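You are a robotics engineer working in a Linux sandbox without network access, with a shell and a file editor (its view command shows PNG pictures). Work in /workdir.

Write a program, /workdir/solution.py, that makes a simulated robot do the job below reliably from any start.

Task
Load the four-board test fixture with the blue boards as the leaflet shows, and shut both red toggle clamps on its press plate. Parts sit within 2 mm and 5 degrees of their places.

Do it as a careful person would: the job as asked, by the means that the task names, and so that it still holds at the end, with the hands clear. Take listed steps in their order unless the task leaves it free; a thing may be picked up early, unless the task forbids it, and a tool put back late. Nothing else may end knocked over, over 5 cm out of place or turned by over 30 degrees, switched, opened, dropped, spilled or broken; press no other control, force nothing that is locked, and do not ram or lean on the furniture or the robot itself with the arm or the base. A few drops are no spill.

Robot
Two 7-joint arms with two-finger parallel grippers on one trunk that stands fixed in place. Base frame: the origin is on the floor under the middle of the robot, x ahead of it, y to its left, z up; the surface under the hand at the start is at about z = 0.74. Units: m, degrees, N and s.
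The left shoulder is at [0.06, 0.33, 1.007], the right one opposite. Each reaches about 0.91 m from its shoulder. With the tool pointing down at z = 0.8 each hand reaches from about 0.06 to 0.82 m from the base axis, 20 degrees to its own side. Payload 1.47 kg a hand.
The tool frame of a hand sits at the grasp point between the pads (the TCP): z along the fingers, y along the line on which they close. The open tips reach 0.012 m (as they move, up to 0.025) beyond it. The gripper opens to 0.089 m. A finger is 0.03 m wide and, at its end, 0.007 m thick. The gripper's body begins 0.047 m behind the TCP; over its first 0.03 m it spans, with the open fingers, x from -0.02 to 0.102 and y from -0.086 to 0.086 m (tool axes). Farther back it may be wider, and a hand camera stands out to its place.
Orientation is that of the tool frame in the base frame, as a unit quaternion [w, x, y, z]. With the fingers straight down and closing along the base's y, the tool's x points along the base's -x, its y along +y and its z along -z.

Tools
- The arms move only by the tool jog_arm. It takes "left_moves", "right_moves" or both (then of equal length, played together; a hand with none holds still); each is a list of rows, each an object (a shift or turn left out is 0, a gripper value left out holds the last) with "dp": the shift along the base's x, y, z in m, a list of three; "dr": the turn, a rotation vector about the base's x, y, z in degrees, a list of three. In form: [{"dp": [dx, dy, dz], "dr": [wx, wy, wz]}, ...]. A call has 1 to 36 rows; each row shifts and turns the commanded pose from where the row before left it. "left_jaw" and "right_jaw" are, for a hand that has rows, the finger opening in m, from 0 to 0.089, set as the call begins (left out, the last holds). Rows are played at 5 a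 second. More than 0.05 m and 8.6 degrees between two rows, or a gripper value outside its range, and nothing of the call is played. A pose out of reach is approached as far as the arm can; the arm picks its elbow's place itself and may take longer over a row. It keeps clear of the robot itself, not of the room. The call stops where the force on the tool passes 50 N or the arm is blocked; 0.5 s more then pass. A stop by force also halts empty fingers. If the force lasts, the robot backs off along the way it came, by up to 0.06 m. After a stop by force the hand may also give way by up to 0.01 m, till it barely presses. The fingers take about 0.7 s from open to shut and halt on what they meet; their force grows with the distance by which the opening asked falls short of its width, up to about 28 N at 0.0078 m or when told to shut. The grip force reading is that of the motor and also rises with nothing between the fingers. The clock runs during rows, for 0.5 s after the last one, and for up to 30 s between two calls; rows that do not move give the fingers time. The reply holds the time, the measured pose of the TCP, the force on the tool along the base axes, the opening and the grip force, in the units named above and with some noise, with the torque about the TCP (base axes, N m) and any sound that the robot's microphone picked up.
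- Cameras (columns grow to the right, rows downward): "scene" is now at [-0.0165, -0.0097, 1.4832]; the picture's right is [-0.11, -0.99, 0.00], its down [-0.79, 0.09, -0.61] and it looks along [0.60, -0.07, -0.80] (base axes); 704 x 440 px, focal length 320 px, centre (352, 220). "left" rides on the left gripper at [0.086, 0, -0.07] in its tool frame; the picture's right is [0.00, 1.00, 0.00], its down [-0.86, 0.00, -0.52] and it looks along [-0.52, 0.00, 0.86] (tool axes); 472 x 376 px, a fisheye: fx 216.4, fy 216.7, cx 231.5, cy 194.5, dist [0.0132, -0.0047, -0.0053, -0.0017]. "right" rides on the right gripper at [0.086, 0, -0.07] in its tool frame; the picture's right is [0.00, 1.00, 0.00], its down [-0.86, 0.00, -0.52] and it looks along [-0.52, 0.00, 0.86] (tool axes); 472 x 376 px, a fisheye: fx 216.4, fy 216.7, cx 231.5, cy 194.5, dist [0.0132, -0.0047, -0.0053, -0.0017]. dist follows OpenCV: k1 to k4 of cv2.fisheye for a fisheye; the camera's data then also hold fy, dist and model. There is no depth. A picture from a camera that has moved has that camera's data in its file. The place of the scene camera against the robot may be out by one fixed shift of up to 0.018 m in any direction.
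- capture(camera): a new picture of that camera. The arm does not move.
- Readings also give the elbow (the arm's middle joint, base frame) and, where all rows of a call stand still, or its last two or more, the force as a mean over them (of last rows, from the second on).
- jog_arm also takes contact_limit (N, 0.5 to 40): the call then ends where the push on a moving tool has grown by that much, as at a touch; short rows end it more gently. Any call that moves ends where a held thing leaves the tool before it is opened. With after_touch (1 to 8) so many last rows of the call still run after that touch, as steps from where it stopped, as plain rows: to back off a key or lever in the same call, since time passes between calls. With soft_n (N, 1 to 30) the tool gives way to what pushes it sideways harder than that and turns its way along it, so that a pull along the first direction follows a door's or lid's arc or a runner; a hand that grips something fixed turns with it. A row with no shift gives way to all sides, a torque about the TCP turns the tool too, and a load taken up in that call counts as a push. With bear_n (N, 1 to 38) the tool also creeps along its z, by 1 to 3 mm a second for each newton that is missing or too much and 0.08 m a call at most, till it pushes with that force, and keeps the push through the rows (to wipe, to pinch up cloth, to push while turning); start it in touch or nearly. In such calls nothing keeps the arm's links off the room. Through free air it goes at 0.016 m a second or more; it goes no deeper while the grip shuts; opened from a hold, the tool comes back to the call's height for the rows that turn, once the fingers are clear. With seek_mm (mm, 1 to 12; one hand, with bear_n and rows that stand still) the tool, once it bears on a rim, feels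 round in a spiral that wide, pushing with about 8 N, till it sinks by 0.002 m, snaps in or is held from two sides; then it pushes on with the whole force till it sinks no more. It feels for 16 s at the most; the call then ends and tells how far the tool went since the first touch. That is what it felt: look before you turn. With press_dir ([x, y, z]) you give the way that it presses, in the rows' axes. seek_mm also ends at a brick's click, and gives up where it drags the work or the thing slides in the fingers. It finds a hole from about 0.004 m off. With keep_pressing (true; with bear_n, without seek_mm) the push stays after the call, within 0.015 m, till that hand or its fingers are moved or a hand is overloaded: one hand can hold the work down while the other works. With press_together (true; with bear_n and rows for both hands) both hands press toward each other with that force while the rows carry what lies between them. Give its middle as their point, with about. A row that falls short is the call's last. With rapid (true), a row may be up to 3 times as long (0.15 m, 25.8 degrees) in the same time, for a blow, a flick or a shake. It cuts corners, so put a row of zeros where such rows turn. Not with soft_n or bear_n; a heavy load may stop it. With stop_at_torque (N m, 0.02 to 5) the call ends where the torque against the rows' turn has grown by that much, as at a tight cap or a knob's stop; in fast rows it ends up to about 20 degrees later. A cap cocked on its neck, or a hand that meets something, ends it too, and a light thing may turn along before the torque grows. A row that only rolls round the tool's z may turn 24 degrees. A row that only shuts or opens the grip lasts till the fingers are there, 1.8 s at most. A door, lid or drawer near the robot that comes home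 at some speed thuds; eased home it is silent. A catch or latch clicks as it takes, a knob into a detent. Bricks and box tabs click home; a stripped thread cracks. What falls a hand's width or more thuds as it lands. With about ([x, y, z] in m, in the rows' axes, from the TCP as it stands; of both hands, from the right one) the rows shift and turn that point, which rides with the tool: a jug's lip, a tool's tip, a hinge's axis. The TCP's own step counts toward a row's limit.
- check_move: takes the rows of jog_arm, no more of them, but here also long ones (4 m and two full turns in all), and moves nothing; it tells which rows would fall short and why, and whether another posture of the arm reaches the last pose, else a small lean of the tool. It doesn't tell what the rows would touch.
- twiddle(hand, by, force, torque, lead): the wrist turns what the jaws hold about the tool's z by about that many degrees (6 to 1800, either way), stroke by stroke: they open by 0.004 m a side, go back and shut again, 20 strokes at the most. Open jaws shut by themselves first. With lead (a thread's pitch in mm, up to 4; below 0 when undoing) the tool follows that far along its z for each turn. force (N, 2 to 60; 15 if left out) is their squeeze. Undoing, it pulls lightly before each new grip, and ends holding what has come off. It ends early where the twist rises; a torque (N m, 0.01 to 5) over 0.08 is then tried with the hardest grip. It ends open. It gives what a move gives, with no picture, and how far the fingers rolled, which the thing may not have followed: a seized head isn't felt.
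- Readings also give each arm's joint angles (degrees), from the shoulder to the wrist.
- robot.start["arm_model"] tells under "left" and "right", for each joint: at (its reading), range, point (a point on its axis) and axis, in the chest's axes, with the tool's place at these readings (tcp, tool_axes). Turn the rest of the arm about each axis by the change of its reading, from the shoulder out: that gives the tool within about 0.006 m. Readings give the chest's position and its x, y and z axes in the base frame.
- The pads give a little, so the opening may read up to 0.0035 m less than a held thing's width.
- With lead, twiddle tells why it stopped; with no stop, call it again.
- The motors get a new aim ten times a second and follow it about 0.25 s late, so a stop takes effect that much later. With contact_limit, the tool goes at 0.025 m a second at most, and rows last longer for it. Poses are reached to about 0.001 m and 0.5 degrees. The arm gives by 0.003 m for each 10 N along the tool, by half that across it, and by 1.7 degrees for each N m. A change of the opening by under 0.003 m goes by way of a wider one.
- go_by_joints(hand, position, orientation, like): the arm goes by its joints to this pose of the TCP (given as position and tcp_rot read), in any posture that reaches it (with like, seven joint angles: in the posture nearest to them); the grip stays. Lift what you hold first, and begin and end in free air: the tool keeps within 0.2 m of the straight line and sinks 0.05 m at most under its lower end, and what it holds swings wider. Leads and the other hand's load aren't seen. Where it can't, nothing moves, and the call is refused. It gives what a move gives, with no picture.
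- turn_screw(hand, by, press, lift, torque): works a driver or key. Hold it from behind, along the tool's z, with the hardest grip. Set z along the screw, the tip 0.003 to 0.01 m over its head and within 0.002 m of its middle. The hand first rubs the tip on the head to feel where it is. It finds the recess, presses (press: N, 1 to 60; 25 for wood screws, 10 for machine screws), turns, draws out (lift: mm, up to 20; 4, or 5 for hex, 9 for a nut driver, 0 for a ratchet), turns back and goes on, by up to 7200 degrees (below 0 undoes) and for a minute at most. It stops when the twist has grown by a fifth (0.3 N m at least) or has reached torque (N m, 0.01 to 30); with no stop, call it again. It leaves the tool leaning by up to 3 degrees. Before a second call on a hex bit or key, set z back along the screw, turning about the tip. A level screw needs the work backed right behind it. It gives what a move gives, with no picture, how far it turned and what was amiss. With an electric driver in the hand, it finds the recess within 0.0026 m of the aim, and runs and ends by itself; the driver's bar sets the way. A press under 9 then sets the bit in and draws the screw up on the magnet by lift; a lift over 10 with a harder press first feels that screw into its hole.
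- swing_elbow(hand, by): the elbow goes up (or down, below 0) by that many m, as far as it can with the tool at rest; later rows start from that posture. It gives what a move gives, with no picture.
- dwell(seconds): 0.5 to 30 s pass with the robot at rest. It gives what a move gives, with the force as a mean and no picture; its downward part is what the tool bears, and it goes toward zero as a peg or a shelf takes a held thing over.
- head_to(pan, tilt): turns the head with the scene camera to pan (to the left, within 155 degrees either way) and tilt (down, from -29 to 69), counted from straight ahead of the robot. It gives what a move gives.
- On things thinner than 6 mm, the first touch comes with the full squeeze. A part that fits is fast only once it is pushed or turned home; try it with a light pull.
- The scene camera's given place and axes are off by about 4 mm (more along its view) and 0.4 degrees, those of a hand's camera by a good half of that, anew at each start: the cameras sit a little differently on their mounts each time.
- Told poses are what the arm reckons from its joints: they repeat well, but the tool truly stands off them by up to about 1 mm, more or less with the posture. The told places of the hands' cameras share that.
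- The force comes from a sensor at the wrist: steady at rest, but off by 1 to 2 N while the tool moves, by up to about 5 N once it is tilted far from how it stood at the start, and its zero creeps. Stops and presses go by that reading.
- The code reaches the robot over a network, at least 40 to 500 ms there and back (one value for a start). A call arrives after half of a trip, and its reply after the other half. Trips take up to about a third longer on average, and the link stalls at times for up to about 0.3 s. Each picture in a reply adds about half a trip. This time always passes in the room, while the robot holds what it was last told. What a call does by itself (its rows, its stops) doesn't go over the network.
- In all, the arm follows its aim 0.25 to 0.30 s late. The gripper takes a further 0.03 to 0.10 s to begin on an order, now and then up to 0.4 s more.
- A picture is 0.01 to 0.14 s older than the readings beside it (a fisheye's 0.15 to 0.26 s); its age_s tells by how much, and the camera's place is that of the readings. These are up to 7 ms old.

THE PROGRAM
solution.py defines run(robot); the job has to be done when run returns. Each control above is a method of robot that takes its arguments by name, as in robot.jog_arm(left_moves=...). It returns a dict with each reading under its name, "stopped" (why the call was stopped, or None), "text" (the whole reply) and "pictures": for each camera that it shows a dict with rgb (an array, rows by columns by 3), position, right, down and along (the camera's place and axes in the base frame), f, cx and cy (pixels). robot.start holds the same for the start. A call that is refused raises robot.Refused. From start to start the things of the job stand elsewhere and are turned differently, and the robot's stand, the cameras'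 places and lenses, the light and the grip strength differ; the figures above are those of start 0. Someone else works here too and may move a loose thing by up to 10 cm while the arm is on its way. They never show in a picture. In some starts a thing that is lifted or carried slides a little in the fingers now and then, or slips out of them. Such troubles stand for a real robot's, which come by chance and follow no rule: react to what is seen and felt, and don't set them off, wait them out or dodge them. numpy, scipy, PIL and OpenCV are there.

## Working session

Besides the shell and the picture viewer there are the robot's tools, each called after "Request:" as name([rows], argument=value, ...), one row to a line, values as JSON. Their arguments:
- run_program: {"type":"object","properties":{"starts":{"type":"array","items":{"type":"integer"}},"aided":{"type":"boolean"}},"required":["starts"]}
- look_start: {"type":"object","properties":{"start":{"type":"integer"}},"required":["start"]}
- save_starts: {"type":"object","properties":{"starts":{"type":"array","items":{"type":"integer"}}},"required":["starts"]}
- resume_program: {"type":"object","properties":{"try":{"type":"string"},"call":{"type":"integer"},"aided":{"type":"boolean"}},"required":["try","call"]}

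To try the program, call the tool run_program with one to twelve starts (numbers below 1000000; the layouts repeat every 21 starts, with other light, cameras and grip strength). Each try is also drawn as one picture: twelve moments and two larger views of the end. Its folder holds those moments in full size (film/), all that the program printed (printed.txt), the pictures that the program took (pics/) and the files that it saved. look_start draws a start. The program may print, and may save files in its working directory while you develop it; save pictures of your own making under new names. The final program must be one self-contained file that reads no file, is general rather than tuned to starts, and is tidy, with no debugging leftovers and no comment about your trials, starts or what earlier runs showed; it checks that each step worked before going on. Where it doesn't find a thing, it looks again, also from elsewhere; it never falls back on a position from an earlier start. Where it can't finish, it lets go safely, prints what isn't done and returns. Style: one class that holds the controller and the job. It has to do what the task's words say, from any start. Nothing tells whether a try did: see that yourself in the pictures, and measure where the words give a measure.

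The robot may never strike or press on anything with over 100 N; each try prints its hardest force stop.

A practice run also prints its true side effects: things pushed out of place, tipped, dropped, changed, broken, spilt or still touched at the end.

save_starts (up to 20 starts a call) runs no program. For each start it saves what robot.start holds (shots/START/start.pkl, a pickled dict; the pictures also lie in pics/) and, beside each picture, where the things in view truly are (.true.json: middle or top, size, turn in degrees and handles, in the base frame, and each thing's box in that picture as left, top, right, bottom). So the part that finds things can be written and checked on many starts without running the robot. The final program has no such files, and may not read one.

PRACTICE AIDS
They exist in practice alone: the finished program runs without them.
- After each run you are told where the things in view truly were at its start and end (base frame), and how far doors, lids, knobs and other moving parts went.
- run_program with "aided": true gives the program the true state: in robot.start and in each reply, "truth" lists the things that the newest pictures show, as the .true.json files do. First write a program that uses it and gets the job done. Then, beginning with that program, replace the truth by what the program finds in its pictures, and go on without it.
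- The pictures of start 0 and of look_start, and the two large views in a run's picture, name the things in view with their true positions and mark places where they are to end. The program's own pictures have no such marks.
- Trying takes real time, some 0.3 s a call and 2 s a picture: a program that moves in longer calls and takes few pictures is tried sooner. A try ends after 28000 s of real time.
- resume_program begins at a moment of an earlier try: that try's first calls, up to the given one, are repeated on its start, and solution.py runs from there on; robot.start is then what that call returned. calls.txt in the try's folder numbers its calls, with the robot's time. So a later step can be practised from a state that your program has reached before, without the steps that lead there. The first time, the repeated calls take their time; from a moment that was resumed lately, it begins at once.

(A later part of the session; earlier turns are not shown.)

```bash
cd /workdir && cut -c1-210 runs/007_start0/printed.txt | sed 's/ \(left\|right\) joints allow.*//' | head -230
```

```text
  #1 t3.5 go_ l r0 {'hand': 'left'} -> [ 340.1  350.5 1060. ] w88.8 F[0.0, -0.1, 0.3] j[ -4 -39   0 136   0  84  -4]
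  #2 t6.9 go_ r r0 {'hand': 'right'} -> [ 340.3 -349.9 1059.6] w88.8 F[0.0, -0.4, -0.6] j[ -4 -39   0 136   0  84  -4]
  #3 t8.0 hea l r0 {'pan': 0, 'tilt': 48} -> [ 340.2  350.4 1060. ] w88.8 F[-0.2, 0.0, 0.0] j[ -4 -39   0 136   0  84  -4]
  #4 picture v1 scene
      fit fixture v[1] q0.47 n188 [655.9 -47.4 783.2] yaw -90.13 lean 0.28 moved [ 0.4 -3.6  1.2] [ 0.3 -0.1  0.3]
      fit fixture v[1] q0.08 n30 [795.9 -32.  782.1] yaw -51.37 lean 0.01 moved [ -5.3 -18.9   0.1] [-0.   0.   0.6]
      fit fixture v[1] q0.14 n50 [718.4 123.3 782.4] yaw -31.00 lean 0.04 moved [17.  25.1  0.4] [-0.  -0.  -0.2]
== calibrate left (call 4)
  #5 t12.4 jog l r16 {'left_jaw': 0.089} -> [614.7 -23.5 952.1] w88.8 F[-0.4, 0.0, 0.1] j[ 16  28  21  88 -12  51  37] left_mean force=[0.43, 0.02, 0.02] right_mean force=[0.07, -0.05, -0.07]
  #6 picture v2 left
      fit fixture v[2] q0.97 n402 [636.9 -49.6 782.5] yaw -90.04 lean 0.15 moved [  2.2 -19.   -0.6] [-0.1 -0.   0.1]
  #7 t16.2 jog l r14 {'left_jaw': 0.089} -> [612.  -11.8 894.8] w88.8 F[-0.3, 0.1, 0.1] j[  3  33  35  95 -26  44 -46] left_mean force=[-0.24, -0.1, -0.09] right_mean force=[-0.12, -0.36, -0.74] left joints all
  #8 picture v3 left
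  #9 t19.7 jog l r14 {'left_jaw': 0.089} -> [612.1 -26.9 936.2] w88.8 F[-0.1, 0.2, -0.1] j[  -6   38   52   88  -38   55 -129] left_mean force=[-0.19, -0.03, -0.08] right_mean force=[-0.28, -0.16, -0.42] left j
  #10 picture v4 left
      fit fixture v[2, 3, 4] q0.97 n1177 [637.6 -50.8 782.8] yaw -89.88 lean 0.11 moved [1.2 0.7 0.3] [-0.1 -0.   0.2]
      mount [ 0.48 -1.23 -0.53] [-0.11  0.16 -0.15]
      fit board v[2] q0.64 n110 [348.8  -5.5 741.3] yaw 110.04 lean 2.37 moved [16.8  3.7  0.5] [2.4 0.1 0. ]
      fit board v[2] q0.73 n141 [469.8 -49.  741.6] yaw -130.41 lean 6.14 moved [19.9 -1.8  0.9] [ 5.1  3.3 -0.6]
      fit board v[2] q0.73 n135 [ 370.4 -110.   743. ] yaw -91.23 lean 1.12 moved [21.   0.4  2.3] [-1.   0.5 -1.2]
      fit probe nest v[2] q0.95 n340 [570.9 295.6 741. ] yaw 142.44 lean 0.16 moved [-0.2 -4.6  0.2] [ 0.1 -0.1 -1.6]
      fit press plate v[2] q0.87 n149 [ 579.6 -442.4  740.6] yaw -95.66 lean 0.07 moved [ 0.4 -0.5 -0.2] [-0.1 -0.  88.3]
      fit post holder v[2] q0.77 n43 [ 758.4 -342.5  740.7] yaw 89.97 lean 0.02 moved [-22.5  -1.4  -0. ] [-0.  0. -0.]
== search probe nest (call 10)
== calibrate right (call 10)
  #11 t29.3 jog l r27 {'left_jaw': 0.089} -> [ 339.5  350.  1061.5] w88.8 F[-0.2, 0.0, -0.1] j[-52 -49  31 134  23  90 -31] left_mean force=[-0.13, 0.12, -0.06] right_mean force=[0.13, -0.27, -0.4] left joints 
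  #12 t31.1 go_ l r0 {'hand': 'left'} -> [ 339.9  349.8 1060.1] w88.8 F[0.0, -0.1, -0.4] j[ -4 -39   0 136   0  84  -4]
  #13 t34.5 jog r r14 {'right_jaw': 0.089} -> [593.2 -70.4 953.1] w88.8 F[-0.6, -0.3, -0.7] j[  8  15  19 106  -7  45  35] left_mean force=[-0.07, -0.1, -0.13] right_mean force=[0.1, 0.1, -0.74] right joints al
  #14 picture v5 right
      fit fixture v[5] q1.00 n420 [637.7 -48.5 779.6] yaw -90.01 lean 0.23 moved [-2.3  0.1 -3.2] [ 0.1 -0.1 -0.1]
  #15 t38.3 jog r r14 {'right_jaw': 0.089} -> [609.1 -83.7 892.3] w88.8 F[-0.8, 0.1, -0.3] j[ -4  23  30 108 -17  38 -51] left_mean force=[-0.04, -0.1, -0.17] right_mean force=[-0.47, -0.15, -0.55] right joints
  #16 picture v6 right
  #17 t42.2 jog r r16 {'right_jaw': 0.089} -> [646.9 -48.8 936.7] w88.8 F[0.1, -0.3, 0.0] j[   1   45   42   66  -29   78 -136] left_mean force=[-0.08, -0.12, -0.11] right_mean force=[-0.18, -0.45, -0.11] right
  #18 picture v7 right
      fit fixture v[5, 6, 7] q0.97 n1192 [637.1 -49.9 780.9] yaw -89.74 lean 0.16 moved [ 1.4 -0.6  1.3] [-0.   0.1  0.3]
      mount [ 1.47  0.11 -1.29] [-0.18  0.02 -0.27]
      fit board v[6] q0.57 n55 [ 357.9 -209.8  740.6] yaw 10.56 lean 4.81 moved [-10.1  -5.1   1.7] [-4.8  0.5  0.6]
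== search post holder (call 18)
== search press plate (call 18)
== search board (call 18)
== install guide post (call 18)
== search post holder (call 18)
    plan guide post at [ 758.4 -367.5  744.8] yaw 89.97 lean 0.02: right cost 0.37 tilt -12 w 0.01 goal 1 0.8s
    plan guide post at [ 758.4 -317.5  744.7] yaw 89.97 lean 0.02: right cost 0.37 tilt -12 w 0.01 goal 1 0.8s
== pick guide post (call 18)
  #19 t48.8 jog r r14 {'right_jaw': 0.026} -> [ 756.4 -365.6  860.2] w25.6 F[0.0, 0.1, -0.1] j[ -14   50   24   66  -32   64 -105] left_mean force=[-0.05, -0.14, -0.19] right_mean force=[-0.03, -0.01, -0.61] ri
  #20 picture v8 right
      fit post holder v[8] q0.88 n46 [ 757.6 -349.8  740.3] yaw 90.26 lean 0.03 moved [-7.3  0.7 -0.4] [-0.  -0.   0.3]
    plan guide post at [ 757.7 -374.8  744.3] yaw 90.26 lean 0.03: right cost 0.23 tilt -12 w 0.01 goal 1 0.7s
== pick guide post (call 20)
  #21 t51.2 jog r r5 {'right_jaw': 0.026} -> [ 757.1 -372.4  860.2] w25.6 F[0.3, 0.0, -0.2] j[-11  53  21  60 -30  69 -93] left_mean force=[-0.07, -0.17, -0.1] right_mean force=[0.18, -0.15, -0.31] right joints
  #22 picture v9 right
      fit post holder v[9] q0.69 n40 [ 757.6 -350.1  740.1] yaw 90.46 lean 0.04 moved [-0.4 -0.  -0.3] [-0.  -0.   0.2]
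  #23 t52.4 jog r r2 {} -> [ 757.4 -373.2  842.2] w25.6 F[-0.1, -0.3, -0.7] j[-11  54  20  61 -30  67 -93]
  #24 t54.4 jog r r7 {'contact_limit': 6} -> [ 757.4 -373.2  813.9] w25.6 F[0.2, -0.2, -0.3] j[-11  56  19  62 -31  64 -92]
  #25 t55.3 jog r r2 {'contact_limit': 6} -> [ 757.7 -373.   815.3] w25.6 F[0.1, -0.1, -0.2] j[-11  55  19  62 -31  64 -92]
  #26 t56.3 jog r r2 {'contact_limit': 6} -> [ 756.5 -373.1  815.1] w25.6 F[0.3, -0.4, -0.2] j[-11  56  20  62 -31  65 -92]
  #27 t57.3 jog r r2 {'contact_limit': 6} -> [ 757.  -372.6  814.9] w25.6 F[-0.2, -0.4, -0.4] j[-11  55  20  62 -31  64 -92]
  #28 t58.7 jog r r3 {'right_jaw': 0} -> [ 757.  -372.6  814.9] w10.0 F[-0.1, -0.4, -0.5] j[-11  55  20  62 -31  64 -92] left_mean force=[-0.08, -0.18, -0.24] right_mean force=[-0.12, -0.42, -0.49] right joints
  #29 t60.5 jog r r6 {} -> [ 757.4 -373.   860.3] w10.0 F[0.0, -0.3, -0.5] j[-11  53  20  60 -30  69 -93]
  #30 picture v10 right
== place guide post (call 30)
  #31 t68.7 jog r r36 {} -> [ 690.1 -157.5  863.2] w10.0 F[-0.4, -0.7, -0.7] j[11 40  1 78 12 60 96] left_mean force=[0.02, -0.06, -0.25] right_mean force=[-0.33, -0.66, -1.01]
  #32 picture v11 right
      fit fixture v[11] q0.88 n162 [636.8 -49.5 780.9] yaw -89.75 lean 0.17 moved [-0.4 -0.3  0.1] [-0. -0. -0.]
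  #33 t69.8 jog r r2 {'contact_limit': 8} -> [ 689.5 -157.4  864.2] w10.0 F[-0.1, -0.5, -0.6] j[11 40  1 78 12 60 96]
  #34 t70.8 jog r r2 {'contact_limit': 8} -> [ 689.1 -158.5  864. ] w10.0 F[-0.4, -0.4, -0.7] j[11 40  1 79 12 60 95]
  #35 t71.8 jog r r2 {'contact_limit': 8} -> [ 689.1 -157.6  863.9] w10.0 F[0.0, -0.5, -0.9] j[11 40  1 79 13 60 95]
  #36 t72.8 jog r r2 {'contact_limit': 8} -> [ 690.4 -157.5  864.8] w10.0 F[-0.5, -0.4, -0.8] j[11 40  1 77 12 61 96]
  #37 picture v12 right
      fit fixture v[12] q0.89 n170 [636.8 -49.5 780.9] yaw -89.71 lean 0.17 moved [-0.4 -0.4  0.1] [ 0. -0.  0.]
  #38 t74.0 jog r r2 {'contact_limit': 8} -> [ 688.9 -157.7  855.7] w10.0 F[-0.3, -0.4, -0.5] j[11 40  1 79 12 59 95]
  #39 t75.0 jog r r2 {'contact_limit': 8} -> [ 689.  -157.7  855.9] w10.0 F[-0.3, -0.4, -0.5] j[11 40  1 79 12 59 95]
  #40 t76.0 jog r r2 {'contact_limit': 8} -> [ 689.8 -158.1  856.5] w10.0 F[-0.3, -0.2, -0.6] j[11 41  1 78 13 60 95]
  #41 t77.0 jog r r2 {'contact_limit': 8} -> [ 689.8 -158.1  856.6] w10.0 F[-0.2, -0.4, -0.4] j[11 40  1 79 12 59 95]
  #42 t79.4 jog r r9 {'contact_limit': 8} -> [ 689.6 -157.4  834.9] w10.0 F[-0.4, 0.0, -0.2] j[11 42  1 80 12 56 95]
  #43 picture v13 right
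== release (call 43)
  #44 t80.8 jog r r3 {'right_jaw': 0.026} -> [ 689.7 -157.4  834.8] w25.6 F[-0.9, 0.0, -0.2] j[11 42  1 80 12 56 95] left_mean force=[0.05, -0.02, -0.43] right_mean force=[-0.63, -0.05, -0.22] right joints allo
  #45 t82.4 jog r r5 {} -> [ 689.3 -121.8  879. ] w25.6 F[-0.2, -0.3, -0.3] j[14 41  1 75 12 62 99]
== install guide post (call 45)
== search post holder (call 45)
    plan guide post at [ 757.4 -325.2  744.1] yaw 90.46 lean 0.04: right cost 0.45 tilt 12 w 0.01 goal 0 0.4s
== pick guide post (call 45)
  #46 t86.0 jog r r13 {'right_jaw': 0.026} -> [ 756.6 -323.   860.3] w25.6 F[0.4, -0.3, 0.1] j[ 6 48 -4 66 -9 61 67] left_mean force=[0.09, -0.16, -0.3] right_mean force=[0.05, -0.12, -0.41]
  #47 picture v14 right
      fit post holder v[14] q0.84 n49 [ 757.5 -349.8  739.9] yaw 90.41 lean 0.03 moved [ 0.4  0.2 -0.2] [ 0.  0. -0.]
  #48 t87.1 jog r r2 {} -> [ 756.1 -322.8  841.4] w25.6 F[-0.3, -0.4, 0.2] j[ 6 49 -4 67 -9 59 68]
  #49 t89.1 jog r r7 {'contact_limit': 6} -> [ 756.2 -323.   814.6] w25.6 F[0.0, -0.4, -0.1] j[ 6 51 -4 69 -9 55 68]
  #50 t90.1 jog r r2 {'contact_limit': 6} -> [ 756.2 -323.   814.6] w25.6 F[-0.5, -0.4, 0.0] j[ 6 51 -4 69 -9 55 68]
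  #51 t91.5 jog r r3 {'right_jaw': 0} -> [ 756.4 -322.9  815.1] w10.0 F[-0.3, 0.1, 0.2] j[ 6 51 -4 69 -9 55 68] left_mean force=[0.01, -0.15, -0.3] right_mean force=[-0.24, -0.05, 0.25]
  #52 t93.3 jog r r6 {} -> [ 755.3 -322.3  858.9] w10.0 F[-0.3, 0.0, -0.9] j[ 6 48 -4 67 -9 60 67]
  #53 picture v15 right
== place guide post (call 53)
  #54 t98.0 jog r r20 {} -> [686.7  55.3 863.6] w10.0 F[-0.6, -0.3, -0.6] j[ 22  53  17  60 -17  57   9] left_mean force=[0.03, -0.11, -0.36] right_mean force=[-0.35, -0.06, -1.16]
  #55 picture v16 right
      fit fixture v[16] q0.94 n90 [637.5 -50.3 781. ] yaw -89.68 lean 0.14 moved [0.4 0.3 0.2] [-0.   0.   0.1]
  #56 t99.1 jog r r2 {'contact_limit': 8} -> [686.8  55.  864.7] w10.0 F[-0.5, -0.2, -0.4] j[ 22  53  17  59 -16  57   8]
  #57 t100.1 jog r r2 {'contact_limit': 8} -> [687.5  55.1 864.5] w10.0 F[-0.5, -0.4, -0.7] j[ 22  53  17  60 -17  57   9]
  #58 t101.1 jog r r2 {'contact_limit': 8} -> [686.4  54.9 864.2] w10.0 F[-0.8, -0.3, -1.0] j[ 22  53  17  60 -17  56   9]
  #59 t102.1 jog r r2 {'contact_limit': 8} -> [687.6  55.  863.9] w10.0 F[-0.7, -0.1, -0.6] j[ 22  53  17  59 -17  57   9]
  #60 picture v17 right
      fit fixture v[17] q0.89 n87 [637.6 -50.2 781.1] yaw -89.63 lean 0.14 moved [0.3 0.5 0.2] [-0.   0.   0.1]
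  #61 t103.3 jog r r2 {'contact_limit': 8} -> [686.7  55.1 856.1] w10.0 F[-0.4, -0.2, -0.8] j[ 22  54  17  60 -17  56   9]
  #62 t104.2 jog r r2 {'contact_limit': 8} -> [687.4  54.6 857. ] w10.0 F[-0.5, -0.6, -0.7] j[ 21  54  19  61 -19  56  10]
  #63 t105.2 jog r r2 {'contact_limit': 8} -> [686.6  55.6 855.7] w10.0 F[-0.2, -0.4, -0.5] j[ 21  54  19  59 -19  57  10]
  #64 t106.2 jog r r2 {'contact_limit': 8} -> [687.5  54.5 856.5] w10.0 F[-0.5, 0.0, -1.0] j[ 21  54  19  61 -19  56  10]
  #65 t108.8 jog r r9 {'contact_limit': 8} -> [688.   55.1 838.4] w10.0 F[1.9, 0.2, -0.3] j[ 21  55  19  60 -19  55  10] STOP stopped in row 9 (right hand): the force on the tool changed by as much as was asked
  #66 picture v18 right
  #67 t110.0 jog r r3 {} -> [687.3  54.6 856.8] w10.0 F[-0.7, -0.3, -0.9] j[ 21  53  19  61 -19  55  10]
  #68 picture v19 right
      fit fixture v[19] q0.89 n79 [637.7 -50.1 781. ] yaw -89.75 lean 0.15 moved [0.3 0.6 0.1] [-0.  0. -0.]
  #69 t111.1 jog r r2 {'contact_limit': 8} -> [687.6  55.6 856.7] w10.0 F[0.0, -0.3, -0.5] j[ 21  54  19  61 -19  56  10]
  #70 t112.1 jog r r2 {'contact_limit': 8} -> [687.7  54.5 856.3] w10.0 F[-0.1, -0.1, -0.8] j[ 21  54  19  60 -19  57  10]
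  #71 t113.1 jog r r2 {'contact_limit': 8} -> [686.3  55.8 856.3] w10.0 F[-0.2, -0.1, -0.5] j[ 22  54  19  60 -19  57  10]
  #72 t114.1 jog r r2 {'contact_limit': 8} -> [687.9  54.5 855.2] w10.0 F[-0.3, 0.0, -0.7] j[ 21  54  19  59 -19  57  10]
  #73 t116.3 jog r r8 {'contact_limit': 8} -> [687.8  55.2 837.8] w10.0 F[0.8, -2.2, 2.7] j[ 21  55  18  61 -19  54  11]
  #74 picture v20 right
== release (call 74)
  #75 t118.0 jog r r3 {'right_jaw': 0.026} -> [688.   55.3 837.7] w25.6 F[2.0, -1.5, 2.3] j[ 21  55  18  62 -19  53  11] left_mean force=[0.17, -0.14, -0.24] right_mean force=[1.93, -1.52, 2.15] right joints al
  #76 t119.5 jog r r5 {} -> [712.9  30.2 880.4] w25.6 F[-1.0, -0.2, -0.7] j[ 20  55  19  54 -17  60   6]
== install probe nest (call 76)
== search probe nest (call 76)
    plan probe nest at [570.9 295.6 741. ] yaw 142.44 lean 0.16: left cost 0.89 tilt -5 w 0.011 goal 0 0.3s
== pick probe nest (call 76)
  #77 t124.3 jog r r19 {'right_jaw': 0.089} -> [ 340.2 -350.8 1060.3] w88.8 F[-0.3, -0.5, -0.4] j[-11 -39   5 135   3  84  -8] left_mean force=[0.25, -0.14, -0.24] right_mean force=[-0.76, -0.65, -0.05] right j
  #78 t127.7 jog l r14 {'left_jaw': 0.022} -> [571.5 296.7 822.1] w21.6 F[0.2, 0.0, -0.3] j[ -4  21   7 114   2  48  54] left_mean force=[0.22, -0.07, -0.24] right_mean force=[0.01, -0.36, -0.38] left joints al
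  #79 picture v21 left
      fit probe nest v[21] q0.92 n324 [572.3 297.3 740.7] yaw 142.53 lean 0.16 moved [-0.1 -2.2 -0.3] [0.  0.1 0.1]
  #80 t128.9 jog l r2 {} -> [573.  298.5 802.4] w21.6 F[0.2, -0.2, -0.2] j[ -5  24   7 115   2  45  53]
  #81 t130.9 jog l r7 {'contact_limit': 6} -> [573.2 298.5 776.4] w21.6 F[0.6, 0.2, 0.1] j[ -4  27   7 115   2  42  53]
  #82 t131.9 jog l r2 {'contact_limit': 6} -> [573.  298.5 776.5] w21.6 F[0.3, 0.1, -0.4] j[ -4  26   7 116   2  41  53]
  #83 t132.9 jog l r2 {'contact_limit': 6} -> [573.2 298.4 775.4] w21.6 F[0.3, 0.1, -0.2] j[ -4  27   7 115   2  41  54]
  #84 t133.9 jog l r2 {'contact_limit': 6} -> [573.2 297.6 776.7] w21.6 F[0.4, 0.0, -0.3] j[ -4  26   7 115   2  42  53]
  #85 t135.3 jog l r3 {'left_jaw': 0} -> [573.2 297.5 776.6] w12.0 F[0.3, 0.4, -0.5] j[ -4  27   7 115   2  42  53] left_mean force=[-0.19, 0.14, 0.36] right_mean force=[-0.12, -0.59, -0.41]
  #86 t137.1 jog l r6 {} -> [573.6 298.5 821.2] w12.0 F[0.3, 0.0, -3.7] j[ -5  22   7 114   2  48  53]
  #87 picture v22 left
      fit probe nest v[22] q0.81 n243 [573.2 297.5 785.3] yaw 142.53 lean 0.19 moved [-0.2  0.2  0. ] [-0.1  0.  -0. ]
== place probe nest (call 87)
  #88 t145.1 jog l r36 {} -> [409.7 -28.7 876.3] w12.0 F[0.3, 0.2, -3.4] j[  19   11   29  122  -12   46 -109]
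  #89 t147.5 jog l r9 {} -> [527.3 -51.2 877.5] w12.0 F[0.3, -0.2, -3.5] j[  18   30   26   96  -20   54 -128] left_mean force=[0.69, -0.03, -3.44] right_mean force=[-0.25, -0.13, -0.15]
  #90 picture v23 left
      fit probe nest v[23] q0.81 n243 [527.4 -51.3 841.6] yaw -89.66 lean 0.46 moved [-0.  -0.8  0. ] [-0.1  0.1 -0.1]
      fit fixture v[23] q0.00 n0 [637.1 -49.9 780.9] yaw -89.74 lean 0.16 moved [0. 0. 0.] [0. 0. 0.]
  #91 t148.7 jog l r2 {'contact_limit': 8} -> [526.8 -50.6 878.8] w12.0 F[0.4, -0.2, -3.5] j[  19   30   26   96  -20   55 -127]
  #92 t149.7 jog l r2 {'contact_limit': 8} -> [526.7 -50.6 878.7] w12.0 F[0.4, 0.0, -3.6] j[  19   30   26   96  -20   54 -127]
  #93 t150.7 jog l r2 {'contact_limit': 8} -> [526.7 -50.5 878.6] w12.0 F[0.4, -0.2, -3.8] j[  18   29   26   96  -20   54 -127]
  #94 t151.7 jog l r2 {'contact_limit': 8} -> [526.5 -50.4 878.6] w12.0 F[0.4, -0.3, -3.6] j[  18   30   26   96  -20   54 -128]
  #95 picture v24 left
      fit probe nest v[24] q0.82 n246 [526.5 -50.7 842.5] yaw -89.62 lean 0.38 moved [ 0.2 -0.  -0.2] [ 0.1 -0.   0.1]
      fit fixture v[24] q0.00 n0 [637.1 -49.9 780.9] yaw -89.74 lean 0.16 moved [0. 0. 0.] [0. 0. 0.]
  #96 t157.2 jog l r13 {'contact_limit': 8} -> [637.2 -48.5 878.2] w12.0 F[0.2, 0.0, -3.6] j[  21   48   23   65  -22   66 -136]
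  #97 t158.2 jog l r2 {'contact_limit': 8} -> [636.  -50.4 878.9] w12.0 F[0.2, 0.0, -3.5] j[  21   49   23   64  -22   67 -136]
  #98 t159.2 jog l r2 {'contact_limit': 8} -> [637.  -49.2 879. ] w12.0 F[0.3, -0.1, -3.8] j[  21   48   23   65  -22   66 -136]
  #99 t160.3 jog l r2 {'contact_limit': 8} -> [637.3 -49.9 878.8] w12.0 F[0.4, -0.2, -3.7] j[  21   49   23   64  -22   67 -136]
  #100 t165.4 jog l r22 {'contact_limit': 8} -> [637.9 -50.1 818.9] w12.0 F[-0.1, -0.2, -2.3] j[  21   52   22   67  -23   60 -134] STOP stopped in row 22 (left hand): the force on the tool changed by as much a
  #101 picture v25 left
      fit probe nest v[25] q0.86 n231 [638.  -50.1 782.7] yaw -89.64 lean 0.12 moved [-0.   0.1 -0.2] [ 0.1 -0.1 -0. ]
== release (call 101)
  #102 t167.0 jog l r3 {'left_jaw': 0.022} -> [638.  -50.1 818.8] w21.6 F[0.2, -0.1, -0.1] j[  21   53   22   67  -24   60 -134] left_mean force=[0.16, -0.16, -0.5] right_mean force=[0.02, -0.64, -0.19] left jo
  #103 t168.6 jog l r5 {} -> [637.5 -50.4 863.7] w21.6 F[0.2, -0.1, -0.3] j[  21   50   23   65  -22   65 -135]
  #104 picture v26 left
      fit probe nest v[26] q0.93 n300 [638.2 -50.  782.7] yaw -89.65 lean 0.08 moved [-0.1  0.2  0. ] [-0.1  0.  -0. ]
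      fit fixture v[26] q0.68 n71 [638.1 -50.  781.5] yaw -89.93 lean 0.17 moved [0.1 1.  0.6] [ 0.   0.  -0.2]
== install board (call 104)
== search board (call 104)
    plan board at [348.8  -5.5 741.3] yaw 110.04 lean 2.37: left cost 0.46 tilt 0 w 0.0238 goal 2 1.3s
    plan board at [469.8 -49.  741.6] yaw -130.41 lean 6.14: left cost 0.53 tilt 7 w 0.016 goal 0 1.2s
    plan board at [ 370.4 -110.   743. ] yaw -91.23 lean 1.12: left cost 0.05 tilt -7 w 0.0238 goal 3 0.5s
    plan board at [ 357.9 -209.8  740.6] yaw 10.56 lean 4.81: right cost 1.02 tilt -14 w 0.016 goal 1 1.1s
== pick board (call 104)
  #105 t175.9 jog l r12 {'left_jaw': 0.036} -> [ 369.6 -110.4  822.9] w35.6 F[0.4, 0.0, -0.1] j[  29   25   30  114  -25   44 -108] left_mean force=[0.28, -0.1, -0.27] right_mean force=[-0.11, -0.15, -0.23] lef
  #106 picture v27 left
      fit board v[27] q0.88 n150 [ 369.6 -110.   740.1] yaw -89.90 lean 0.59 moved [ 0.1 -0.8 -2.9] [ 0.4 -0.7  1.3]
  #107 t177.3 jog l r3 {} -> [ 368.4 -109.3  802.4] w35.6 F[0.2, 0.3, -0.3] j[  30   27   28  115  -28   41 -104]
  #108 t179.3 jog l r7 {'contact_limit': 6} -> [ 368.4 -110.   775.7] w35.6 F[0.2, 0.0, -0.3] j[  31   30   26  115  -30   37 -102]
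  #109 t180.2 jog l r2 {'contact_limit': 6} -> [ 369.3 -109.9  775.7] w35.6 F[0.5, 0.0, -0.1] j[  31   30   26  115  -30   37 -102]
  #110 t181.2 jog l r2 {'contact_limit': 6} -> [ 368.2 -110.2  775.7] w35.6 F[0.2, 0.0, -0.1] j[  31   30   26  115  -30   38 -102]
  #111 t182.2 jog l r2 {'contact_limit': 6} -> [ 368.5 -109.8  774.6] w35.6 F[0.0, 0.0, -0.1] j[  31   30   27  115  -30   37 -102]
  #112 t183.6 jog l r3 {'left_jaw': 0} -> [ 368.6 -109.7  774.6] w24.0 F[0.1, 0.2, -0.2] j[  31   30   26  115  -30   37 -102] left_mean force=[0.14, 0.01, -0.27] right_mean force=[0.15, -0.34, -0.32] left join
  #113 t185.4 jog l r6 {} -> [ 367.8 -108.8  820.5] w24.0 F[0.3, 0.1, -0.2] j[  29   24   30  115  -26   43 -105]
  #114 picture v28 left
      fit board v[28] q0.77 n82 [ 369.4 -108.8  785.9] yaw -89.49 lean 0.61 moved [ 0.   0.3 -0.1] [-0.1  0.3  0.4]
== place board (call 114)
  #115 t188.4 jog l r11 {} -> [ 604.5 -101.9  851.2] w24.0 F[0.1, 0.0, -0.3] j[  24   50   25   68  -26   61 -128] left_mean force=[0.55, 0.12, -0.25] right_mean force=[-0.08, -0.39, -0.03]
  #116 picture v29 left
      fit board v[29] q0.69 n79 [ 606.4 -101.9  817. ] yaw -89.49 lean 1.50 moved [-0.5 -0.1  0.3] [0.9 0.4 0.4]
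      fit probe nest v[29] q0.78 n197 [638.1 -50.3 782.8] yaw -89.66 lean 0.09 moved [ 0.2 -0.1  0.1] [-0. -0. -0.]
  #117 t189.6 jog l r2 {'contact_limit': 8} -> [ 606.2 -102.7  852. ] w24.0 F[0.4, 0.1, -0.5] j[  25   52   25   64  -25   64 -130]
  #118 t190.6 jog l r2 {'contact_limit': 8} -> [ 606.3 -102.6  852.2] w24.0 F[0.2, 0.2, -0.5] j[  25   52   25   64  -25   64 -130]
  #119 t191.6 jog l r2 {'contact_limit': 8} -> [ 606.4 -101.7  852. ] w24.0 F[0.3, 0.1, -0.7] j[  24   51   25   66  -25   63 -130]
  #120 t192.6 jog l r2 {'contact_limit': 8} -> [ 606.4 -102.7  852.1] w24.0 F[0.2, 0.2, -0.4] j[  25   52   25   64  -25   64 -130]
  #121 picture v30 left
      fit board v[30] q0.69 n78 [ 607.3 -103.1  818. ] yaw -89.76 lean 0.28 moved [ 0.4 -0.   0.2] [ 0.5 -0.2 -0.3]
      fit probe nest v[30] q0.82 n207 [637.9 -50.4 782.6] yaw -89.63 lean 0.06 moved [ 0.4 -0.3 -0. ] [0. 0. 0.]
  #122 t194.1 jog l r3 {'contact_limit': 8} -> [ 607.1 -102.   838.8] w24.0 F[0.2, 0.1, -0.4] j[  25   53   25   65  -25   63 -130]
  #123 t195.1 jog l r2 {'contact_limit': 8} -> [ 606.1 -102.   839. ] w24.0 F[0.1, 0.1, -0.4] j[  25   53   25   64  -25   63 -130]
  #124 t196.1 jog l r2 {'contact_limit': 8} -> [ 607.3 -101.8  838.8] w24.0 F[0.1, 0.0, -0.7] j[  25   53   25   64  -25   64 -130]
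  #125 t197.1 jog l r2 {'contact_limit': 8} -> [ 606.1 -103.1  838.7] w24.0 F[-0.1, -0.1, -0.5] j[  25   53   25   64  -25   63 -129]
  #126 t198.7 jog l r5 {'contact_limit': 8} -> [ 607.  -102.3  828. ] w24.0 F[1.9, 0.4, 2.1] j[  25   54   25   65  -25   62 -129]
  #127 picture v31 left
      fit board v[31] q0.68 n77 [ 607.7 -102.3  794.1] yaw -89.85 lean 0.29 moved [-0.3 -0.   0.1] [ 0.3 -0.1 -0.3]
== release (call 127)
  #128 t200.4 jog l r3 {'left_jaw': 0.036} -> [ 606.5 -102.1  827. ] w36.0 F[0.2, 0.2, -0.1] j[  25   54   25   65  -26   62 -129] left_mean force=[0.78, 0.13, 0.36] right_mean force=[0.04, -0.72, -0.53] left j
  #129 t202.0 jog l r5 {} -> [ 606.6 -102.3  872. ] w36.0 F[0.1, 0.1, -0.3] j[  25   51   25   62  -24   67 -130]
  #130 picture v32 left
      fit board v[32] q0.85 n145 [ 607.  -102.5  793.5] yaw -89.81 lean 0.43 moved [ 0.2 -0.7 -0.6] [-0.6  0.1  0. ]
      fit probe nest v[32] q0.87 n202 [637.5 -50.2 782.7] yaw -89.83 lean 0.04 moved [ 0.2 -0.7  0. ] [ 0.   0.  -0.2]
== install board (call 130)
== search board (call 130)
    plan board at [348.8  -5.5 741.3] yaw 110.04 lean 2.37: left cost 0.46 tilt 0 w 0.0238 goal 2 1.0s
    plan board at [469.8 -49.  741.6] yaw -130.41 lean 6.14: left cost 0.53 tilt 7 w 0.016 goal 0 1.0s
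    plan board at [ 357.9 -209.8  740.6] yaw 10.56 lean 4.81: right cost 1.02 tilt -14 w 0.016 goal 1 0.9s
== pick board (call 130)
  #131 t208.1 jog l r12 {'left_jaw': 0.036} -> [349.2  -4.6 819. ] w36.0 F[-0.1, 0.0, -0.1] j[  16   11   33  133   -5   39 -108] left_mean force=[0.16, 0.02, -0.38] right_mean force=[0.11, -0.27, -0.14] left j
  #132 picture v33 left
      fit board v[33] q0.91 n127 [349.4  -4.7 740.5] yaw 109.74 lean 0.17 moved [ 0.6 -0.9 -0.8] [-2.3  0.  -0.3]
  #133 t209.2 jog l r2 {} -> [349.   -4.8 801.1] w36.0 F[0.2, -0.1, -0.2] j[  18   13   31  134  -11   35 -102]
  #134 t211.2 jog l r7 {'contact_limit': 6} -> [349.1  -4.9 773.7] w36.0 F[0.2, -0.1, -0.3] j[  19   17   29  134  -16   31 -100]
  #135 t212.2 jog l r2 {'contact_limit': 6} -> [349.9  -5.  774.3] w36.0 F[0.2, 0.0, -0.2] j[  19   17   29  134  -15   32 -100]
  #136 t213.2 jog l r2 {'contact_limit': 6} -> [349.8  -3.9 774.3] w36.0 F[0.0, -0.1, -0.3] j[  19   17   29  134  -15   32 -100]
  #137 t214.2 jog l r2 {'contact_limit': 6} -> [348.6  -5.  774.2] w36.0 F[0.0, 0.1, -0.3] j[  19   17   29  134  -15   32 -100]
  #138 t215.8 jog l r3 {'left_jaw': 0} -> [348.5  -5.  774.1] w24.0 F[0.2, -0.1, -0.2] j[  19   17   29  135  -16   31 -100] left_mean force=[0.18, 0.1, -0.25] right_mean force=[-0.27, -0.43, -0.58] left joints
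  #139 t217.6 jog l r6 {} -> [348.   -5.3 819.2] w24.0 F[0.2, -0.1, -0.4] j[  16   10   33  134   -8   38 -105]
  #140 picture v34 left
      fit board v[34] q0.72 n53 [348.5  -5.2 785.7] yaw 110.35 lean 0.91 moved [0.  0.2 0.1] [-1.1 -0.7  0.6]
== place board (call 140)
  #141 t225.2 jog l r34 {} -> [605.2   2.6 848.6] w24.0 F[0.2, 0.0, -0.4] j[ 21  39  14  82 -12  59  38] left_mean force=[0.65, -0.13, -0.3] right_mean force=[-0.29, -0.56, -0.3]
  #142 picture v35 left
      fit board v[35] q0.72 n54 [605.5   2.3 815.5] yaw -89.87 lean 0.77 moved [0.8 0.3 0.4] [ 0.5 -0.1 -0.1]
```

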